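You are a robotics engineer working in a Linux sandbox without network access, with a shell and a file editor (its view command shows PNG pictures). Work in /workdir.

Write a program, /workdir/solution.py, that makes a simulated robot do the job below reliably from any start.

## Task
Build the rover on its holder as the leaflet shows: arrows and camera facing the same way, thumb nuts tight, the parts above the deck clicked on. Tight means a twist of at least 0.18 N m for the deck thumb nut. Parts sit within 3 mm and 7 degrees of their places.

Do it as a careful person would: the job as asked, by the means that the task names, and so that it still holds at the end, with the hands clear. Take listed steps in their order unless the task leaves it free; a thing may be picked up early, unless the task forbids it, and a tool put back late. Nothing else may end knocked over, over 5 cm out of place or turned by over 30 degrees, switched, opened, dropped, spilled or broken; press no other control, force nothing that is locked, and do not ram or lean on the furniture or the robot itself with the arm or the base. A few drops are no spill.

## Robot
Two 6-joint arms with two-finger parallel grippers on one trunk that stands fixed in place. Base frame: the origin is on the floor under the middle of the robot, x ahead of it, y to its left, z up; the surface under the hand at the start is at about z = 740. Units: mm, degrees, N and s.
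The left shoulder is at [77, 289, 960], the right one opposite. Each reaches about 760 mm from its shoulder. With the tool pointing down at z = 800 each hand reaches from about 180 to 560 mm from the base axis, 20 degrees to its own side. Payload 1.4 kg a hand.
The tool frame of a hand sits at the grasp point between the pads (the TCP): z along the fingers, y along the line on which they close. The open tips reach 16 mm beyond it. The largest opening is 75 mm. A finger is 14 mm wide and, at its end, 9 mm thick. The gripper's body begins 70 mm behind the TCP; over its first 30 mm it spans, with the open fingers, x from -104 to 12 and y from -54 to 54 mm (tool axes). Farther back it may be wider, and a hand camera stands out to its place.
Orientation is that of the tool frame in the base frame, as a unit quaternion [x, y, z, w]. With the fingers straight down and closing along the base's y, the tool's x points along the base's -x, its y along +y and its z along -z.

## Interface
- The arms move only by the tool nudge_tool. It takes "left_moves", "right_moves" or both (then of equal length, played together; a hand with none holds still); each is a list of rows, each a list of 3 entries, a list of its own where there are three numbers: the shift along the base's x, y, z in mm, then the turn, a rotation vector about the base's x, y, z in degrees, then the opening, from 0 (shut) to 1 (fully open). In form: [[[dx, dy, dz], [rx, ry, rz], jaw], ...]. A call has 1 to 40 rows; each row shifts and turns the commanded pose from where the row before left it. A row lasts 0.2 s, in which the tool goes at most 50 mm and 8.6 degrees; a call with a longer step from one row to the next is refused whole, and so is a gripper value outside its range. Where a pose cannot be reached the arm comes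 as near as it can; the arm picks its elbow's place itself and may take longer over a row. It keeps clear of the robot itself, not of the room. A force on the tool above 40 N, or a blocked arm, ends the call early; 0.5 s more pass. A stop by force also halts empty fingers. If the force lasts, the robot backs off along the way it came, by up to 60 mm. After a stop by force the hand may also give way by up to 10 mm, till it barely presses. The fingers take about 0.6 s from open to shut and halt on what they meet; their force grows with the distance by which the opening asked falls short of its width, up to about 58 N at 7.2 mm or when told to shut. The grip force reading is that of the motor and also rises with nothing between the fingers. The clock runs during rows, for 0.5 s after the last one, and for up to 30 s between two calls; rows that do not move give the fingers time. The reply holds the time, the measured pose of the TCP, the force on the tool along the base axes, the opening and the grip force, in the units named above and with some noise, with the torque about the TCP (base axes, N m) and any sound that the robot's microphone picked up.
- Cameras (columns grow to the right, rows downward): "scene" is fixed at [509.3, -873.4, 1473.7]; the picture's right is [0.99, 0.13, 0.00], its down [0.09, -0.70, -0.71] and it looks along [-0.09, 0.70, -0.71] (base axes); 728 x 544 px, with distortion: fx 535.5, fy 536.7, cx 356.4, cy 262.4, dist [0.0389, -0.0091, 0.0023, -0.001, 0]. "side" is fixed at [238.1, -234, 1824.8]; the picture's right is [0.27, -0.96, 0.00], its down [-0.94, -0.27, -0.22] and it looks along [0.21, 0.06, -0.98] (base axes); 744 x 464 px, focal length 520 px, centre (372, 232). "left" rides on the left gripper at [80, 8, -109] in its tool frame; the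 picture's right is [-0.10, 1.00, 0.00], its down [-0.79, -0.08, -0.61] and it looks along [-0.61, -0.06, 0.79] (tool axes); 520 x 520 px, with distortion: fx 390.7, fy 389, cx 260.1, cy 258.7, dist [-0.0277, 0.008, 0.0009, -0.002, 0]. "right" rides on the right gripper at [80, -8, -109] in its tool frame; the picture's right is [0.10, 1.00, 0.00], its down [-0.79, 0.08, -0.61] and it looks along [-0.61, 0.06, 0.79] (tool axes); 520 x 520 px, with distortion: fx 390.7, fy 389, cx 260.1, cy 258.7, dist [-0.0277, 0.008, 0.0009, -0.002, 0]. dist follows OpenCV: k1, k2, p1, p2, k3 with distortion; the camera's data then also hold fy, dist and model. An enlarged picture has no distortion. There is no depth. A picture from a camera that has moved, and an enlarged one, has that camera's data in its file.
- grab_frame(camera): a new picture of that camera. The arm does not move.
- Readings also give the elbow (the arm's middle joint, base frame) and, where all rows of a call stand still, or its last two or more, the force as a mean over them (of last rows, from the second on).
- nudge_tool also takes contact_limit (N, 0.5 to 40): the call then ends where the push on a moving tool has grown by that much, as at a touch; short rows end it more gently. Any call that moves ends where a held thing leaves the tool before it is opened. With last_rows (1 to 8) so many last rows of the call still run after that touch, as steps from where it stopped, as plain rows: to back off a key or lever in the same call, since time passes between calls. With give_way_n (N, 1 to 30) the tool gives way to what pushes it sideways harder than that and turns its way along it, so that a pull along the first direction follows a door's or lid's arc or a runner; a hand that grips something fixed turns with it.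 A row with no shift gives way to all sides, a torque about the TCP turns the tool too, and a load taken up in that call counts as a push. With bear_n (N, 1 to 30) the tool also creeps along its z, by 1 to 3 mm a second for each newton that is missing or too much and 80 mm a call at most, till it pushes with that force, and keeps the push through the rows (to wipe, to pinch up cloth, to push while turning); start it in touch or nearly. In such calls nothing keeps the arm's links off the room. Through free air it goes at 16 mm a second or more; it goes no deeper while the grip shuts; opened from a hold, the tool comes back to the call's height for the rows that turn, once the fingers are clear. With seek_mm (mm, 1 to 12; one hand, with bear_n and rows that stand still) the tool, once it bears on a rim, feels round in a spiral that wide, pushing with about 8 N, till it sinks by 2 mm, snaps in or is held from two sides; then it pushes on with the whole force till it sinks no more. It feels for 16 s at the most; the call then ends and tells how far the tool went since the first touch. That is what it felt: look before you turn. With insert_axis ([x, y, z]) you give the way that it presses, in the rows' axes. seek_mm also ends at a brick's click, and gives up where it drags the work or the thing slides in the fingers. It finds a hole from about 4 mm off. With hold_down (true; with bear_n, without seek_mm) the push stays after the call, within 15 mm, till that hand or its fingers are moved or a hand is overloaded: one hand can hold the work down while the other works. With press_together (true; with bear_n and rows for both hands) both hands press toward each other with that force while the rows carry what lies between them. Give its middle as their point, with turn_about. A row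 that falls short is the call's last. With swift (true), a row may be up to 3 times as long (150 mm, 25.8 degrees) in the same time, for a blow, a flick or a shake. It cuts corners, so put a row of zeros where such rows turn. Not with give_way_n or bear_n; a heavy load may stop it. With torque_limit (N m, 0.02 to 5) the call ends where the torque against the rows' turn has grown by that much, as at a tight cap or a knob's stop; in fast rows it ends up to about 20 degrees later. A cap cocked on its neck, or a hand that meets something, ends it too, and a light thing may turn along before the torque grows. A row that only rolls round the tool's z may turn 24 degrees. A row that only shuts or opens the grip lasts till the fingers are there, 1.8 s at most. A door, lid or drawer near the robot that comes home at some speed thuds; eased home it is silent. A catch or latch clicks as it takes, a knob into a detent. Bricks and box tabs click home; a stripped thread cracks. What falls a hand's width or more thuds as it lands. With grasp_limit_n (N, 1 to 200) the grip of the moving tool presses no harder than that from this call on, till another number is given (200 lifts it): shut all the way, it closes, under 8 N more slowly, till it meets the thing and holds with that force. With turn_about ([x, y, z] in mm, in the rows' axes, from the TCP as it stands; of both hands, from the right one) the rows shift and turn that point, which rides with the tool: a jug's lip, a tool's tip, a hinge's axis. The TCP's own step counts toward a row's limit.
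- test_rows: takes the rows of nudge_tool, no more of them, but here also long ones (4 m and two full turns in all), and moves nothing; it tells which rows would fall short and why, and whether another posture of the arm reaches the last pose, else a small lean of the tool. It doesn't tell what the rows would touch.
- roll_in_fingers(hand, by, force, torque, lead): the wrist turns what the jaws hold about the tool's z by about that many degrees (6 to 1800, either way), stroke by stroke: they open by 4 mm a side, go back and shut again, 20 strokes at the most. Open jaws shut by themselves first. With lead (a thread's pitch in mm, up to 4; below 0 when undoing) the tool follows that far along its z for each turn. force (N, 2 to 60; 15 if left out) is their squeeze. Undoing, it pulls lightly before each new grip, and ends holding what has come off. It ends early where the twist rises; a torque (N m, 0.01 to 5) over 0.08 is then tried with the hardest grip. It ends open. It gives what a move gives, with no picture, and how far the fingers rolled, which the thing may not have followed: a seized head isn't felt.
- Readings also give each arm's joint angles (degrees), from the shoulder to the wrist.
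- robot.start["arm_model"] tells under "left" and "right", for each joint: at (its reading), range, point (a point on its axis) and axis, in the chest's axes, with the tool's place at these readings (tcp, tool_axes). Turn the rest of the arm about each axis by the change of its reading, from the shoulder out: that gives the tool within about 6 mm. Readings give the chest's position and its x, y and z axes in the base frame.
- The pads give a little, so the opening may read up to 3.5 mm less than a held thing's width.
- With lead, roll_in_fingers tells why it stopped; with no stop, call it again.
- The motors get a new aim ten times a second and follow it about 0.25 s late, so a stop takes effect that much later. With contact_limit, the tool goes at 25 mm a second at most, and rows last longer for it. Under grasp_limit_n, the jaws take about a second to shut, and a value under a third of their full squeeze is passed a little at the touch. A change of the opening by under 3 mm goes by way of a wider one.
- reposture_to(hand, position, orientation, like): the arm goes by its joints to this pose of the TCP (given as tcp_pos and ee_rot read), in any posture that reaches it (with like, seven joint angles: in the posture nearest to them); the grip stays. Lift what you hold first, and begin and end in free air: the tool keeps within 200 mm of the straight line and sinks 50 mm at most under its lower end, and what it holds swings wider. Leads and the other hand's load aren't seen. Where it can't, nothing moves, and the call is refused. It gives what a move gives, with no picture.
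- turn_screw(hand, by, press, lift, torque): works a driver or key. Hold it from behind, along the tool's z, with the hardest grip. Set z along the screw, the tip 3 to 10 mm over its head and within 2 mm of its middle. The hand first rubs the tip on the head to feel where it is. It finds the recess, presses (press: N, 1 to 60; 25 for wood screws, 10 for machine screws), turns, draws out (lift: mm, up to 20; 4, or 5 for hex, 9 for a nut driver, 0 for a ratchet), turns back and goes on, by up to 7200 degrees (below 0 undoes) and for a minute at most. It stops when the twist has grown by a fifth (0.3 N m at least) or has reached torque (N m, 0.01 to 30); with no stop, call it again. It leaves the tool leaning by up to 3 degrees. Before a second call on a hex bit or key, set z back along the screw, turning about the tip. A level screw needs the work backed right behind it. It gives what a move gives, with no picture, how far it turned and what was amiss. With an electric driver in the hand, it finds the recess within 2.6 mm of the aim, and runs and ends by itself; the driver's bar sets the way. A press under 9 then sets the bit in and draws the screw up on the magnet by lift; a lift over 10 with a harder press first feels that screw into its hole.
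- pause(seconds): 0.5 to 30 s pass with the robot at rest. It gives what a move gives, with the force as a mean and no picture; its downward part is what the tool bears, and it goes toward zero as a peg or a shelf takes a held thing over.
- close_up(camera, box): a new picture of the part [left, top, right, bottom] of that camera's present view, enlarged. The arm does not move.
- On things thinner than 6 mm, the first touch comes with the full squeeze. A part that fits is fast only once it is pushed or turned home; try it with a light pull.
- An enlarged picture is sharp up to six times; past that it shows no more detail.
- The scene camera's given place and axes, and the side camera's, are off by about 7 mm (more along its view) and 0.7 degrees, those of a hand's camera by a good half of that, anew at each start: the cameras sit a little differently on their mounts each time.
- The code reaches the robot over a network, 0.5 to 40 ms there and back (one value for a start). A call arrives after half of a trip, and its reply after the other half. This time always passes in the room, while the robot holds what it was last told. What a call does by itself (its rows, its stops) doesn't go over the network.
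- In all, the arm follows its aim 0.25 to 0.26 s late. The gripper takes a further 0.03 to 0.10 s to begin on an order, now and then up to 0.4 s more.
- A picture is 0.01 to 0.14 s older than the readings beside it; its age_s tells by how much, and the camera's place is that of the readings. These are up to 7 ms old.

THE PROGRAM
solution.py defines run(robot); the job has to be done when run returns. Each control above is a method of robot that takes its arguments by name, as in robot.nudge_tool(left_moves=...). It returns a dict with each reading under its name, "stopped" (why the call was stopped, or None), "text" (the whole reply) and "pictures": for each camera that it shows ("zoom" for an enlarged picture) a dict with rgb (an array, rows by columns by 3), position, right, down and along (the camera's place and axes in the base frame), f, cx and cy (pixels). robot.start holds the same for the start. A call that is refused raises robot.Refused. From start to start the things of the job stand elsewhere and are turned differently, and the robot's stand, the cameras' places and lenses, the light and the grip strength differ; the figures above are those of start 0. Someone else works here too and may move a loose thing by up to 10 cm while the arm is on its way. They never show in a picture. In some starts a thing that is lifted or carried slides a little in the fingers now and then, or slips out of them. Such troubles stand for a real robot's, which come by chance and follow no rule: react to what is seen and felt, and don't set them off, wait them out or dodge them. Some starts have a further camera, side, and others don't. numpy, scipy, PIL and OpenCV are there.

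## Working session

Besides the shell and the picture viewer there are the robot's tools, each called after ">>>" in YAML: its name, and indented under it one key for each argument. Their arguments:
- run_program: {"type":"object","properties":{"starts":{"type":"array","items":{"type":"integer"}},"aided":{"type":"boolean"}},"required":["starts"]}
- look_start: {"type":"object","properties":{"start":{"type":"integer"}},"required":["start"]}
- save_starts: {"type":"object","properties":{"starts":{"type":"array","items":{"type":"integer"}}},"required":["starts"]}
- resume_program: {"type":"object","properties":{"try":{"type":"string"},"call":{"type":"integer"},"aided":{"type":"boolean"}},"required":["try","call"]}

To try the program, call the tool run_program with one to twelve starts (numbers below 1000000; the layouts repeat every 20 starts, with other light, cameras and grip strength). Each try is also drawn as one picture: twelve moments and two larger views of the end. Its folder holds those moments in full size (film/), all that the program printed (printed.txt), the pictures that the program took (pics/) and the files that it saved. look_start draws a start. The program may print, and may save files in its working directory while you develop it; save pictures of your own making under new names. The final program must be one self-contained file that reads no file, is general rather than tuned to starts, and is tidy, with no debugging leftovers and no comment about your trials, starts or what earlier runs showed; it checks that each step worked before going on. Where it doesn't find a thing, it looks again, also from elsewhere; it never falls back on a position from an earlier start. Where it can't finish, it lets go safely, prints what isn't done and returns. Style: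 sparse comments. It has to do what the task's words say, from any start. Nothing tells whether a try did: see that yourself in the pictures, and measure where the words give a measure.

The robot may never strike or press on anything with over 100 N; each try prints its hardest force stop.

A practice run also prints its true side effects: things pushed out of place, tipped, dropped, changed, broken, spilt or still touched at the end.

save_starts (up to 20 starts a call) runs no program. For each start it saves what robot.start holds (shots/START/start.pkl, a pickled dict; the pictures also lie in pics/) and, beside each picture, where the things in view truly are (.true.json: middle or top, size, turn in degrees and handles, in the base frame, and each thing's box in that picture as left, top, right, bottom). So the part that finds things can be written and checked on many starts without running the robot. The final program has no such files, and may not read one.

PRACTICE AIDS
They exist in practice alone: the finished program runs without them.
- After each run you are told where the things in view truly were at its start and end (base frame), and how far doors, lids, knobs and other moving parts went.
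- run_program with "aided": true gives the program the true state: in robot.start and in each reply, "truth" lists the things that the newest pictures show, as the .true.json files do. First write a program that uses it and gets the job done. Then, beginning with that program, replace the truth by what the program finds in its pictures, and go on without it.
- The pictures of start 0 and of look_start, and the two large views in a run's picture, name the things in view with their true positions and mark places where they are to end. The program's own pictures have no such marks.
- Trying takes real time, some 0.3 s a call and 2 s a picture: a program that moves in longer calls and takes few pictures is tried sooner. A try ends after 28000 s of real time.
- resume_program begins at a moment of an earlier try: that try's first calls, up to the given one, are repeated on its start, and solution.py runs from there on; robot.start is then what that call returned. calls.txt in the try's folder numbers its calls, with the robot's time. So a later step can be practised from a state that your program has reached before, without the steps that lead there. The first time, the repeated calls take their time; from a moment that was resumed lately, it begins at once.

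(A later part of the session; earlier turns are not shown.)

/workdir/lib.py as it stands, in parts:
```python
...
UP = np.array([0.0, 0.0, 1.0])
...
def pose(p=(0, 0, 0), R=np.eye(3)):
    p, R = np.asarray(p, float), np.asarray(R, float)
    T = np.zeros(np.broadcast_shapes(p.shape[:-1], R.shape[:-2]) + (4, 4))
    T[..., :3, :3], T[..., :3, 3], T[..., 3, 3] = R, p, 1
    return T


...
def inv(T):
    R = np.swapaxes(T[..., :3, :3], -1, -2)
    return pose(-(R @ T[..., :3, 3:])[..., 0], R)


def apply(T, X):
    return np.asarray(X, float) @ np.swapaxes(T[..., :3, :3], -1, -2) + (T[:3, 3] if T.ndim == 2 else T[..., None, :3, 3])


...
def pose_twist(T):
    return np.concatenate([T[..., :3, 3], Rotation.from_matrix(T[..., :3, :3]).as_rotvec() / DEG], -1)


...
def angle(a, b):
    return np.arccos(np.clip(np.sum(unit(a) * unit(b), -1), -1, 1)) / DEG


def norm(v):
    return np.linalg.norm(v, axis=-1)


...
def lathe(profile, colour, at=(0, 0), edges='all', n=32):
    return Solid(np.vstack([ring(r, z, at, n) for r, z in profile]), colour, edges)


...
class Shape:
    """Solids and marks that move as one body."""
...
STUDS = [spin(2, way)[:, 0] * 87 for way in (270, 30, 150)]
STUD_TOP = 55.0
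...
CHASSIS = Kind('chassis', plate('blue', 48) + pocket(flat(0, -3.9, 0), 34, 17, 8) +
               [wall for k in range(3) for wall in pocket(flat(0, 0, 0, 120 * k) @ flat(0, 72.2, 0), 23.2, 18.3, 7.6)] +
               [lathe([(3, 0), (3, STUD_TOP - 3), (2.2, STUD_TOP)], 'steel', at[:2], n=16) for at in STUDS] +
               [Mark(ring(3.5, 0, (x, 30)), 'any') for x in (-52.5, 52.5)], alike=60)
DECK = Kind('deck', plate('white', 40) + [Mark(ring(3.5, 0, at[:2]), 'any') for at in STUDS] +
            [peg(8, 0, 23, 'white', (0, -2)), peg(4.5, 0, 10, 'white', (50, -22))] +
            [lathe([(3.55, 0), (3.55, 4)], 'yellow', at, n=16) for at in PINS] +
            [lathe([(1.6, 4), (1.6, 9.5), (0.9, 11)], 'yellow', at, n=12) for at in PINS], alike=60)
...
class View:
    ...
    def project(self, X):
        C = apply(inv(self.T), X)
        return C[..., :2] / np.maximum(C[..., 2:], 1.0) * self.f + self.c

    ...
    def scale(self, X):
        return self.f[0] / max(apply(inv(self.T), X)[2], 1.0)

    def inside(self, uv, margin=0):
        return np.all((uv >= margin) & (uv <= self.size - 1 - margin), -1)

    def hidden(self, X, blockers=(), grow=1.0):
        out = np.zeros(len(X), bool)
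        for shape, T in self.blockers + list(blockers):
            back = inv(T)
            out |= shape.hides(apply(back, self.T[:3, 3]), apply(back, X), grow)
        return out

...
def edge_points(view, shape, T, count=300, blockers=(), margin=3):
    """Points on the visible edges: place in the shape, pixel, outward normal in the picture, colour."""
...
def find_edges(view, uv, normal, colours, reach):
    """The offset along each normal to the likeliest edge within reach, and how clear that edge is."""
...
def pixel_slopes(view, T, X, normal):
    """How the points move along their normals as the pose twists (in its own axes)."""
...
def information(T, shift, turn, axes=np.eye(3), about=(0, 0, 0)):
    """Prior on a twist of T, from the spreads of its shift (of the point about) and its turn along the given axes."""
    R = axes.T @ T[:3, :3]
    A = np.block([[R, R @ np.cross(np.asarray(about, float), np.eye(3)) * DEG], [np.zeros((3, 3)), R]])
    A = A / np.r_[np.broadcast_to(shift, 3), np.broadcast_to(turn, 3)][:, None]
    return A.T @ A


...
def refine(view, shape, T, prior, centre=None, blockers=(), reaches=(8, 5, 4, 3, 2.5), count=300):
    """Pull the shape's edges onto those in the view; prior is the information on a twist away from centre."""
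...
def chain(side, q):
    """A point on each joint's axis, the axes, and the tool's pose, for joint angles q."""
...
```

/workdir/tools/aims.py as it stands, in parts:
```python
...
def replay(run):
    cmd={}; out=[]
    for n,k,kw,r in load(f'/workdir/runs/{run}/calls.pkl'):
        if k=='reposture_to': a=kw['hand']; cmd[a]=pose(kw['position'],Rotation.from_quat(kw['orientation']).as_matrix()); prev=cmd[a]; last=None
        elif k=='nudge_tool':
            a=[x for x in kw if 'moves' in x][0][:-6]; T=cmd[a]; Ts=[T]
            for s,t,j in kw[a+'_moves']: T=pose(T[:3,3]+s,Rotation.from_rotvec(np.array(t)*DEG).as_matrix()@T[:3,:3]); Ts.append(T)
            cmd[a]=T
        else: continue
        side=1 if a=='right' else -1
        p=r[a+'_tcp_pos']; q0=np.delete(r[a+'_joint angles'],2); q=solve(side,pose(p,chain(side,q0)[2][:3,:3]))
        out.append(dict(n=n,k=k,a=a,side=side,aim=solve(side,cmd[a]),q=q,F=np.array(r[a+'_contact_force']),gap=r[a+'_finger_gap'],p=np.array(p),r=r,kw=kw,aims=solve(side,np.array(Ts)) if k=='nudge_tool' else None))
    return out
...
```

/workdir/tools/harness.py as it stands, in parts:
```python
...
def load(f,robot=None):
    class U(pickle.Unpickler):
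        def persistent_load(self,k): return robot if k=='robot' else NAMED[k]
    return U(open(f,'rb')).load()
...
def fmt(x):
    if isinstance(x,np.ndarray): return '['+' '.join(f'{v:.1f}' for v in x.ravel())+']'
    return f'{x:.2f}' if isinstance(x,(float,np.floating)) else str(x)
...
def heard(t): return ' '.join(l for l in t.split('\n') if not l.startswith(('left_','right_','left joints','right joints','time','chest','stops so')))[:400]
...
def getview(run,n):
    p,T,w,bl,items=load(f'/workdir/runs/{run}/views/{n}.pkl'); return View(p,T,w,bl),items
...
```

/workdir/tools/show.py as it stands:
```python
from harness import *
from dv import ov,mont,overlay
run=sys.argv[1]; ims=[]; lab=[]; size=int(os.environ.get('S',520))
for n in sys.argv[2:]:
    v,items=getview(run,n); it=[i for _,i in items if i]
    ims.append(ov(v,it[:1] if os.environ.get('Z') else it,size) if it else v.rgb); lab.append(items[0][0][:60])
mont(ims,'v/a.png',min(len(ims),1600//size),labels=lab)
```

```bash
cd /workdir && grep -v -e noticed runs/033_start12/say.txt | cut -c1-120 | awk '$1>170' | grep -v -e 'refit [^s]' | awk '/==/{n=0} {n++; if(n<7 || !/hold|at |base|refit/)print}' | head -80
```

```text
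172 at grasp [5.4 -0.9 -3.2 1.0 0.5 0.9] 0.83 0.80
174 at grasp [5.4 -0.8 -2.4 0.8 0.3 0.7] 0.86 0.80
176 == wheel drive [461.5 121.0 761.1] right seat 0 2.50 34.13 15.00 357.50
182 at grasp [8.9 0.2 7.7 0.6 -0.0 0.7] 0.86 0.80
184 at grasp [6.5 -0.9 -0.7 0.8 0.6 0.5] 0.81 0.78
186 at grasp [5.3 -0.9 -1.3 0.8 0.4 0.8] 0.85 0.79
188 at grasp [3.1 -0.9 -2.2 1.0 0.2 2.0] 0.87 0.80
189 closed 0.50
198 == wheel drive [494.1 136.7 762.0] right seat 0 1.16 26.84 7.50 394.00
202 at grasp [5.9 7.8 8.0 0.0 -0.2 0.4] 0.84 0.82
204 at grasp [5.5 1.8 0.4 1.0 1.1 2.0] 0.85 0.81
206 at grasp [-6.1 1.9 -8.0 1.3 -0.9 2.7] 0.81 0.80
208 at grasp [-2.1 3.6 -4.6 0.1 -0.4 1.1] 0.80 0.81
210 == wheel drive [497.6 131.3 761.1] right seat 0 1.67 19.13 0.00 409.80
214 at grasp [0.6 -3.4 10.3 0.6 0.3 0.8] 0.87 0.92
216 at grasp [0.1 -3.9 -3.0 1.1 0.1 0.8] 0.88 0.91
218 at grasp [0.5 0.5 -0.5 -0.1 0.2 0.9] 0.87 0.92
219 closed -0.10
221 nudge_tool TEXT right hand out of reach, approached as far as the arm can: row 1 (row 1: the arm can't take that pos
223 moving [0.0 0.2 -0.1 0.1 -0.0 -0.0]
243 seated [0.5 -0.8 0.1 0.5 2.6 0.0]
246 == wheel drive [607.0 43.4 770.0] left seat None 1.81 29.69 10.66 465.40
251 at grasp [5.7 -1.4 9.2 0.4 -0.1 -0.1] 0.91 0.98
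253 at grasp [4.6 1.3 3.6 -0.3 0.3 0.1] 0.92 0.99
255 at grasp [7.7 2.1 5.0 -0.4 0.8 0.2] 0.92 0.98
257 at grasp [-0.2 -0.1 -0.9 -0.0 -0.1 -0.1] 0.91 0.98
258 closed -0.90
265 == wheel drive [433.2 126.4 762.0] right seat 2 0.56 19.34 0.00 500.80
270 at grasp [0.2 3.1 5.7 -0.5 -0.0 -0.3] 0.88 0.96
272 at grasp [1.5 -0.0 -0.6 -0.1 -0.1 -0.1] 0.88 0.97
273 closed -0.90
276 hold [1.7 -0.2 1.7 -0.0 -1.2 -0.1] 0.85 0.97 0.99
276 base [-0.8 -0.4 0.6 -0.0 0.3 -0.1] 0.69 0.30
279 seated [-0.2 -0.4 1.0 -1.0 0.1 -0.5]
282 == spacer [569.9 -242.3 756.5] right seat 0 0.21 1.07 0.00 534.50
284 refit spacer [-0.7 0.7 2.6 0.4 0.8 1.1] 0.91 0.99 1.00
286 at grasp [0.5 -3.5 11.0 0.3 -0.0 0.3] 0.93 1.00
288 at grasp [-0.9 1.5 4.1 -0.6 -0.1 0.3] 0.95 1.00
290 at grasp [-0.7 -1.8 -0.5 0.3 0.2 0.1] 0.93 1.00
291 closed -2.20
314 seated [0.1 -0.2 -0.9 0.2 0.7 -0.1]
317 == spacer [537.0 39.7 756.5] left seat 2 0.95 22.46 22.50 599.30
320 refit spacer [-3.6 -4.3 -0.9 0.5 0.8 8.8] 0.97 1.00 1.00
322 at grasp [3.9 -0.1 10.3 0.1 1.3 -0.3] 0.96 1.00
324 at grasp [0.9 -5.0 0.0 0.8 0.2 -0.1] 0.98 0.99
326 at grasp [-1.2 1.9 -2.3 -0.8 -0.2 0.4] 0.96 0.98
327 closed -1.70
335 nudge_tool TEXT stopped in row 17 (left hand): the held thing left the tool; the commanded pose is now the measured 
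336 LOST spacer [540.4 23.2 805.9]
339 moving [-0.0 -0.0 -0.3 -0.0 -0.1 -0.0]
341 hunt spacer
341 == spacer [698.6 151.7 753.2] left seat 2 2.29 37.90 37.50 642.20
342 nudge_tool TEXT left hand out of reach, approached as far as the arm can: row 2 (row 2: joint 3 at its end (1 is at 
343 == spacer [698.6 151.7 753.2] left seat 2 2.99 37.90 37.50 649.60
344 nudge_tool TEXT left hand out of reach, approached as far as the arm can: row 2 (row 2: joint 3 at its end (1 is at 
345 == spacer [698.6 151.7 753.2] left seat 2 3.25 45.07 45.00 656.00
346 nudge_tool TEXT left hand out of reach, approached as far as the arm can: row 3 (row 3: joint 3 at its end (1 is at 
347 == spacer [698.6 151.7 753.2] left seat 2 3.22 45.62 45.00 662.70
348 nudge_tool TEXT left hand out of reach, approached as far as the arm can: row 2 (row 2: joint 3 at its end (1 is at 
349 == spacer [698.6 151.7 753.2] left seat 2 3.69 37.90 37.50 669.20
350 nudge_tool TEXT left hand out of reach, approached as far as the arm can: row 3 (row 3: joint 3 at its end (1 is at 
351 == spacer [698.6 151.7 753.2] left seat 2 3.95 45.07 45.00 676.00
352 nudge_tool TEXT left hand out of reach, approached as far as the arm can: row 2 (row 2: joint 3 at its end (1 is at 
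353 == spacer [698.6 151.7 753.2] left seat 2 3.92 45.62 45.00 682.40
354 nudge_tool TEXT left hand out of reach, approached as far as the arm can: row 2 (row 2: joint 3 at its end (1 is at 
355 == spacer [698.6 151.7 753.2] left seat 2 4.39 37.90 37.50 689.00
356 nudge_tool TEXT left hand out of reach, approached as far as the arm can: row 3 (row 3: joint 3 at its end (1 is at 
357 == spacer [698.6 151.7 753.2] left seat 2 4.65 45.07 45.00 695.50
358 nudge_tool TEXT left hand out of reach, approached as far as the arm can: row 2 (row 2: joint 3 at its end (1 is at 
359 == spacer [698.6 151.7 753.2] left seat 2 4.62 45.62 45.00 701.50
360 nudge_tool TEXT left hand out of reach, approached as far as the arm can: row 3 (row 3: joint 3 at its end (1 is at 
361 == spacer [698.6 151.7 753.2] left seat 2 5.09 37.90 37.50 708.00
362 nudge_tool TEXT left hand out of reach, approached as far as the arm can: row 3 (row 3: joint 3 at its end (1 is at 
363 == spacer [698.6 151.7 753.2] left seat 2 5.35 45.07 45.00 713.10
364 nudge_tool TEXT left hand out of reach, approached as far as the arm can: row 3 (row 3: joint 3 at its end (1 is at 
365 == spacer [698.6 151.7 753.2] left seat 2 5.32 45.62 45.00 718.40
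366 nudge_tool TEXT left hand out of reach, approached as far as the arm can: row 3 (row 3: joint 3 at its end (1 is at 
367 == spacer [698.6 151.7 753.2] left seat 2 5.79 37.90 37.50 725.20
368 nudge_tool TEXT left hand out of reach, approached as far as the arm can: row 3 (row 3: joint 3 at its end (1 is at 
369 == spacer [698.6 151.7 753.2] left seat 2 6.05 45.07 45.00 731.60
```

```bash
cd /workdir && ./py tools/aims.py 033_start12 328 346; cat > dev/t.py <<'E'
from aims import *
for o in replay('033_start12'):
    if o['n'] in (221,342,344): print(o['n'],heard(o['r']['text'])); print(o['aims'][:6].round(1))
E
./py dev/t.py; grep -v noticed runs/033_start12/say.txt | awk '$1>=327 && $1<343' | cut -c1-110
```

```text
328 l 6 [536.1 41.7 819.2] q [26.6 67.3 36.2 66.8 70.3 -68.8] aim-q [0.0 -2.3 0.7 -0.2 -0.1 -0.1] F [-1.3 0.3 -2.0] 14.3
329 l 18 [497.6 -57.2 886.2] q [39.2 57.8 41.5 53.8 87.6 -8.7] aim-q [0.3 -2.5 1.9 -1.3 0.2 0.4] F [5.0 -3.6 0.8] 14.3
331 l 14 [500.4 -60.3 861.0] q [39.1 68.4 25.7 62.6 86.8 -9.2] aim-q [0.1 -2.6 3.1 -1.9 -0.5 0.6] F [3.2 -1.8 1.1] 14.3
332 l 8 [488.0 -48.9 863.4] q [38.9 72.6 16.0 72.5 86.7 -9.4] aim-q [0.1 -2.6 0.3 0.1 0.1 0.1] F [-0.3 -0.3 -1.7] 14.2
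333 l 12 [501.1 -60.0 887.2] q [39.2 65.6 25.8 63.5 87.5 -9.0] aim-q [0.4 -7.5 12.5 -7.8 0.5 0.6] F [-0.2 1.0 -0.2] 14.2
335 l 17 [534.8 33.2 807.5] q [27.7 73.2 27.1 70.1 71.7 -61.4] aim-q [0.2 -7.5 18.6 -12.3 -0.4 1.0] F [-1.3 0.6 -0.2] 0.2
336 l R [543.2 29.1 821.8] q [27.7 72.5 25.4 69.9 71.7 -61.4] aim-q [0.0 0.3 1.6 0.2 -0.0 0.1] F [2.7 -0.7 2.3] 0.2
337 l 13 [545.6 32.7 826.1] q [27.3 72.2 25.1 70.2 72.1 -61.1] aim-q [-9.2 -24.6 21.1 6.0 5.1 6.2] F [-3.5 1.7 -3.1] 0.2
338 l R [551.7 29.0 840.0] q [27.4 71.2 24.4 69.7 72.0 -61.1] aim-q [-0.0 0.8 0.6 0.5 0.1 0.1] F [3.2 -0.9 3.1] 0.2
342 l 20 [564.4 29.1 850.0] q [26.9 70.5 23.9 67.4 72.9 -59.0] aim-q [-15.6 -1.8 9.8 -31.2 16.1 53.9] F [1.8 -0.7 0.7] 42.7
343 l R [570.7 25.1 865.3] q [27.0 69.3 23.4 66.5 72.9 -58.7] aim-q [-0.0 0.7 0.7 0.7 0.0 -0.2] F [2.2 -1.2 2.8] 42.7
344 l 19 [579.4 27.8 868.1] q [26.5 68.9 24.1 64.2 73.6 -56.7] aim-q [-15.2 3.3 9.5 -28.0 15.4 51.6] F [1.2 0.4 -0.5] 42.7
345 l R [583.9 24.8 879.1] q [26.6 68.3 23.3 63.7 73.6 -56.5] aim-q [-0.1 0.1 1.1 0.2 0.0 -0.1] F [1.9 -1.1 1.9] 42.7
346 l 15 [603.5 27.3 890.8] q [25.2 67.2 24.6 58.7 72.8 -54.3] aim-q [-18.7 2.7 16.2 -28.2 -9.0 22.8] F [-1.4 0.5 -0.6] 42.7
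221 right hand out of reach, approached as far as the arm can: row 1 (row 1: the arm can't take that pose from this posture; short by 27.0 mm and 4.0 degrees)
[[42.7 79.4 17.2 62.7 91.8 93.4]
 [42.4 77.  19.  59.  91.2 93.3]
 [42.3 72.9 26.7 53.6 91.1 93.3]
 [42.3 68.9 34.  50.1 91.  93.3]
 [42.1 66.2 36.2 51.7 90.9 93.5]
 [40.6 63.6 34.5 55.4 90.7 94.5]]
342 left hand out of reach, approached as far as the arm can: row 2 (row 2: joint 3 at its end (1 is at the shoulder); short by 3.0 mm and 2.0 degrees)
[[ 27.3  71.9  25.   70.2  72.1 -61.1]
 [ 26.7  68.   27.7  65.9  73.  -59.3]
 [ 26.3  65.6  32.8  60.5  73.5 -57.4]
 [ 25.7  62.4  39.6  54.4  74.4 -54.4]
 [ 24.5  61.1  42.8  50.8  75.9 -49.5]
 [ 22.9  64.9  42.6  48.5  77.7 -43.5]]
344 left hand out of reach, approached as far as the arm can: row 2 (row 2: joint 3 at its end (1 is at the shoulder); short by 4.0 mm and 2.0 degrees)
[[ 27.   70.1  24.2  67.1  72.9 -58.9]
 [ 26.4  65.9  27.4  61.8  74.  -56.8]
 [ 26.   63.6  32.7  56.4  74.6 -54.8]
 [ 25.2  60.5  39.6  50.3  75.6 -51.6]
 [ 24.   59.5  42.7  46.9  77.1 -46.4]
 [ 23.2  61.5  42.6  45.8  78.  -43.3]]
327 closed -1.70
330 hold [0.5 0.1 -4.3 0.0 -1.1 -0.1] 0.90 0.88 0.87
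330 base [1.0 -0.7 1.3 0.4 -0.2 -0.2] 0.63 0.42
331    at [2.0 -1.6 52.2 -0.5 0.4 -0.1]
332    at [-13.3 13.1 55.3 4.1 0.7 0.2]
334 hold [1.3 0.1 -5.1 -0.1 -2.1 0.0] 0.84 0.87 0.88
335 nudge_tool TEXT stopped in row 17 (left hand): the held thing left the tool; the commanded pose is now the
336 LOST spacer [540.4 23.2 805.9]
337 nudge_tool TEXT left hand out of reach, approached as far as the arm can: row 2 (row 2: joint 3 at its end
339 moving [-0.0 -0.0 -0.3 -0.0 -0.1 -0.0]
341 hunt spacer
341 refit driver board [0.5 -3.8 -0.7 -0.2 -0.1 -0.1] 0.70 0.76 0.71
341 == spacer [698.6 151.7 753.2] left seat 2 2.29 37.90 37.50 642.20
342 nudge_tool TEXT left hand out of reach, approached as far as the arm can: row 2 (row 2: joint 3 at its end
```

```bash
cd /workdir && cat > dev/t.py <<'E'
from aims import *
for o in replay('033_start12'):
    if o['n'] in (3,100,200,221,328,331,332,333,335,336,337,338,342,343,344,345):
        r=o['r']; raw=np.delete(r[o['a']+'_joint angles'],2)
        print(o['n'],o['a'][0],fmt(raw),fmt(o['q']-raw),'fk err',fmt(chain(o['side'],raw)[2][:3,3]-o['p']),r.get('chest position'),o['kw'].get('like'))
E
./py dev/t.py
```

```text
3 r [-32.9 5.1 93.3 81.5 90.6 -32.5] [-0.0 -0.0 -0.1 0.1 -0.0 -0.0] fk err [0.2 0.1 -0.3] [0.2, -0.1, 959.8] [-32.9442680014976, 4.965873230931268, 0.0, 93.124947726736, 81.56779694904469, 90.60299194636214, -32.57269280728329]
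100 l [45.4 48.3 77.5 30.5 83.7 -17.6] [-0.0 0.0 0.0 -0.0 -0.0 -0.0] fk err [0.0 -0.0 0.1] [0.2, -0.1, 959.8] None
221 r [42.7 80.5 16.4 63.0 92.1 92.6] [0.0 0.1 -0.1 0.0 0.0 0.0] fk err [0.2 -0.3 0.5] [0.2, -0.1, 959.8] None
328 l [26.6 67.6 35.6 67.1 70.3 -68.8] [0.0 -0.3 0.6 -0.3 0.0 0.0] fk err [0.5 0.1 0.3] [0.2, -0.1, 959.8] None
331 l [39.1 68.6 25.3 62.9 86.8 -9.2] [-0.0 -0.2 0.4 -0.3 -0.0 -0.0] fk err [-0.2 -0.4 0.5] [0.2, -0.1, 959.8] None
332 l [38.9 72.8 15.6 72.7 86.7 -9.4] [0.0 -0.2 0.4 -0.2 0.0 0.0] fk err [0.3 0.3 -0.0] [0.2, -0.1, 959.8] None
333 l [39.2 77.4 1.6 75.9 87.5 -9.0] [-0.0 -11.8 24.2 -12.4 -0.0 -0.0] fk err [-0.2 -0.1 -0.1] [0.2, -0.1, 959.8] None
335 l [27.7 86.1 0.6 83.7 71.7 -61.4] [-0.0 -12.9 26.5 -13.6 -0.0 -0.0] fk err [0.0 -0.0 0.4] [0.2, -0.1, 959.8] None
336 l [27.7 83.7 2.5 81.6 71.7 -61.4] [-0.0 -11.2 22.9 -11.7 -0.0 -0.0] fk err [-0.0 -0.3 0.4] [0.1, -0.1, 959.8] [27.69289360992888, 72.85463699305217, 0.0, 26.963337837356395, 70.07667342210604, 71.66399493380234, -61.36894759846662]
337 l [27.3 83.1 2.8 81.6 72.1 -61.1] [0.0 -10.9 22.3 -11.4 0.0 0.0] fk err [0.3 0.3 0.1] [0.2, -0.1, 959.8] None
338 l [27.4 81.6 3.0 80.6 72.0 -61.1] [-0.0 -10.4 21.4 -10.9 -0.0 -0.0] fk err [-0.2 -0.4 0.0] [0.2, -0.1, 959.8] [27.33332799806115, 71.929145009551, 0.0, 24.993574583412883, 70.1633071221383, 72.08410072152667, -61.08170470905809]
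342 l [27.0 81.0 2.5 78.3 72.9 -58.9] [-0.1 -10.5 21.4 -10.9 -0.0 -0.1] fk err [-0.6 -0.3 -0.2] [0.2, -0.1, 959.8] None
343 l [27.0 79.5 2.7 77.0 72.9 -58.7] [0.0 -10.2 20.7 -10.5 0.0 0.0] fk err [-0.3 0.3 -0.7] [0.2, -0.1, 959.8] [26.96660058441176, 70.06603168403774, 0.0, 24.154437837112425, 67.14108955319013, 72.94994291031266, -58.902840649252624]
344 l [26.5 79.4 2.7 75.1 73.6 -56.7] [0.0 -10.5 21.4 -10.9 0.0 0.0] fk err [-0.0 0.2 -0.6] [0.2, -0.1, 959.8] None
345 l [26.6 77.6 4.2 73.5 73.6 -56.5] [-0.0 -9.3 19.1 -9.8 -0.0 -0.0] fk err [-0.2 -0.2 0.2] [0.2, -0.1, 959.8] [26.517102917966554, 68.38396758561048, 0.0, 24.426516984431466, 63.929470761324964, 73.59874564059398, -56.65849333249414]
```

```bash
cd /workdir && ./py tools/aims.py 033_start9 81 88 1; S=600 ./py tools/show.py 033_start9 84 96
```

```text
81 l 9 [449.3 382.6 786.4] q [-5.3 54.9 71.9 62.5 97.2 -35.8] aim-q [0.4 1.6 -0.1 0.1 0.8 -0.4] F [0.8 0.6 1.0] 62.0
     fr [0.3 1.5 0.8 0.6 0.7 0.6] G [0.0 12.0 4.8 -0.2 -0.1 0.0]
83 l 6 [452.7 382.7 778.2] q [-5.3 56.0 71.5 61.2 97.1 -35.4] aim-q [0.1 1.8 -1.0 -0.4 -0.7 0.5] F [-2.5 0.1 2.4] 62.0
     fr [0.3 1.5 0.8 0.6 0.7 0.6] G [0.0 12.0 4.7 -0.2 -0.1 0.0]
85 l 5 [451.6 383.4 778.4] q [-5.5 56.0 71.6 61.3 97.0 -35.8] aim-q [0.0 1.9 -0.3 0.9 -0.7 -0.6] F [-2.1 0.4 4.6] 62.0
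     fr [0.3 1.5 0.8 0.6 0.7 0.6] G [0.0 12.0 4.7 -0.2 -0.1 -0.0]
87 l 5 [451.7 383.5 778.4] q [-5.5 56.0 71.5 61.4 97.0 -35.7] aim-q [-0.0 1.9 -0.3 0.2 -0.8 -0.1] F [-1.6 0.3 2.6] 62.0
     fr [0.3 1.5 0.8 0.6 0.7 0.6] G [0.0 12.0 4.7 -0.2 -0.1 0.0]
```

View /workdir/v/a.png

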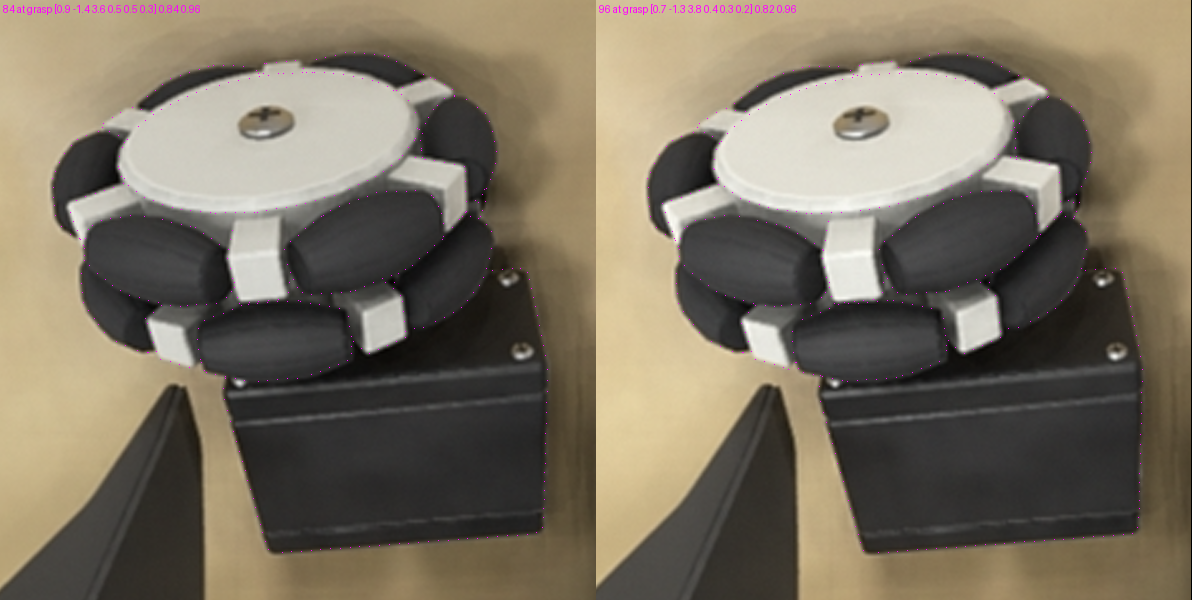

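```bash
cd /workdir && cat > dev/t.py <<'E'
from harness import *
import glob
res=[];th=[]
base=Shape([p for p in CHASSIS.shape.pieces if p.colour!='steel'])
stud=Shape([lathe([(3,STUD_TOP-11),(3,STUD_TOP-3),(2.2,STUD_TOP)],'steel',n=16)])
for s in (1,5,9,11,12):
  for f in sorted(glob.glob(f'runs/033_start{s}/views/*.pkl'),key=lambda f:int(f.split('/')[-1][:-4]))[:70]:
    v,items=getview(f'033_start{s}',f.split('/')[-1][:-4])
    for line,it in items:
        if it and it[0] is CHASSIS.shape and float(line.split()[-1])>0.4:
            T=it[1]; oth=[i for l,i in items if i and i is not it]
            T=refine(v,base,T,information(T,3,0.5),blockers=oth,reaches=(4,3,2.5),count=600).T
            for at in STUDS:
                S=T@pose(at); top=apply(S,[0,0,55.])
                if v.inside(v.project(top),15) and not v.hidden(top[None],oth,4)[0]:
                    f2=refine(v,stud,S,information(S,(0.15,0.15,3),0.01),reaches=(6,4,3,2.5))
                    d=pose_twist(inv(S)@f2.T)
                    if f2.found>0.6: res.append((d[2],angle(v.T[:3,3]-top,UP),v.scale(top)))
res=np.array(res); print(len(res)); 
for lo,hi in((0,20),(20,30),(30,40),(40,60)):
    m=(res[:,1]>lo)&(res[:,1]<=hi); 
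    if m.any(): print(lo,hi,m.sum(),np.percentile(res[m,0],[20,50,80]))
E
./py dev/t.py; python3 - <<'E'
import json,glob
f=glob.glob('/workdir/shots/1/**/*scene.true.json',recursive=True)[0]
d=json.load(open(f)); d=d if isinstance(d,list) else d.get('things',d)
print([t for t in d if 'chassis' in t['name'] or 'holder' in t['name']])
E
```

```text
11
30 40 1 [-1.7 -1.7 -1.7]
40 60 6 [-1.85 -1.51 -1.28]
[{'name': 'rover chassis', 'centre': [450.0, -130.0, 793.0], 'size': [229.0, 198.0, 59.0], 'yaw': -90.0, 'tilt': 0, 'foot_top_z': [764.0, 823.0], 'box': [324, 191, 448, 297]}]
```

```bash
cd /workdir && cat > dev/t.py <<'E'
from harness import *
import glob
def zfit(v,shape,T,sel,oth=()):
    X,uv,n,c=edge_points(v,shape,T,900,oth); m=sel(X)
    if m.sum()<6: return
    X,uv,n,c=X[m],uv[m],n[m],c[m]; off,clear=find_edges(v,uv,n,c,6); J=pixel_slopes(v,T,X,n)[:,2]
    g=(np.abs(J)>0.7)&(clear>0.5)
    if g.sum()>=4: return np.median(off[g]/J[g]),g.sum()
R={}
for s in (1,2,5,9,11,12):
  for f in glob.glob(f'runs/033_start{s}/views/*.pkl'):
    v,items=getview(f'033_start{s}',f.split('/')[-1][:-4])
    for line,it in items:
        if not it: continue
        oth=[i for l,i in items if i and i is not it]
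        if it[0] is CHASSIS.shape and s!=2 and float(line.split()[-1])>0.25:
            R.setdefault('chassis bottom',[]).append(zfit(v,it[0],it[1],lambda X:X[:,2]<-3.9,oth))
            R.setdefault('stud top',[]).append(zfit(v,it[0],it[1],lambda X:X[:,2]>54.9,oth))
            R.setdefault('wall top',[]).append(zfit(v,it[0],it[1],lambda X:(X[:,2]>7.5)&(X[:,2]<8.1)&(np.min([norm(X[:,:2]-a[:2]) for a in STUDS],0)>5),oth))
        if it[0] is DECK.shape:
            R.setdefault('deck bottom',[]).append(zfit(v,it[0],it[1],lambda X:X[:,2]<-3.9,oth))
            R.setdefault('mast peg',[]).append(zfit(v,it[0],it[1],lambda X:X[:,2]>22.9,oth))
            R.setdefault('button peg',[]).append(zfit(v,it[0],it[1],lambda X:(X[:,2]>9.9)&(X[:,2]<10.1)&(X[:,0]>40),oth))
            R.setdefault('pins',[]).append(zfit(v,it[0],it[1],lambda X:(X[:,2]>10.9)&(X[:,1]>30),oth))
for k,r in R.items():
    r=np.array([x for x in r if x]); print(k,len(r),np.percentile(r[:,0],[20,50,80]) if len(r) else '')
E
./py dev/t.py
```

```text
deck bottom 4 [-0.03  0.01  0.03]
mast peg 23 [-5.29 -3.49 -0.58]
button peg 12 [-7.93 -5.5  -5.38]
pins 12 [-1.42 -0.94 -0.53]
chassis bottom 33 [-1.14 -0.73 -0.39]
stud top 65 [-2.18 -1.14 -0.66]
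wall top 113 [-0.6   0.02  0.76]
```

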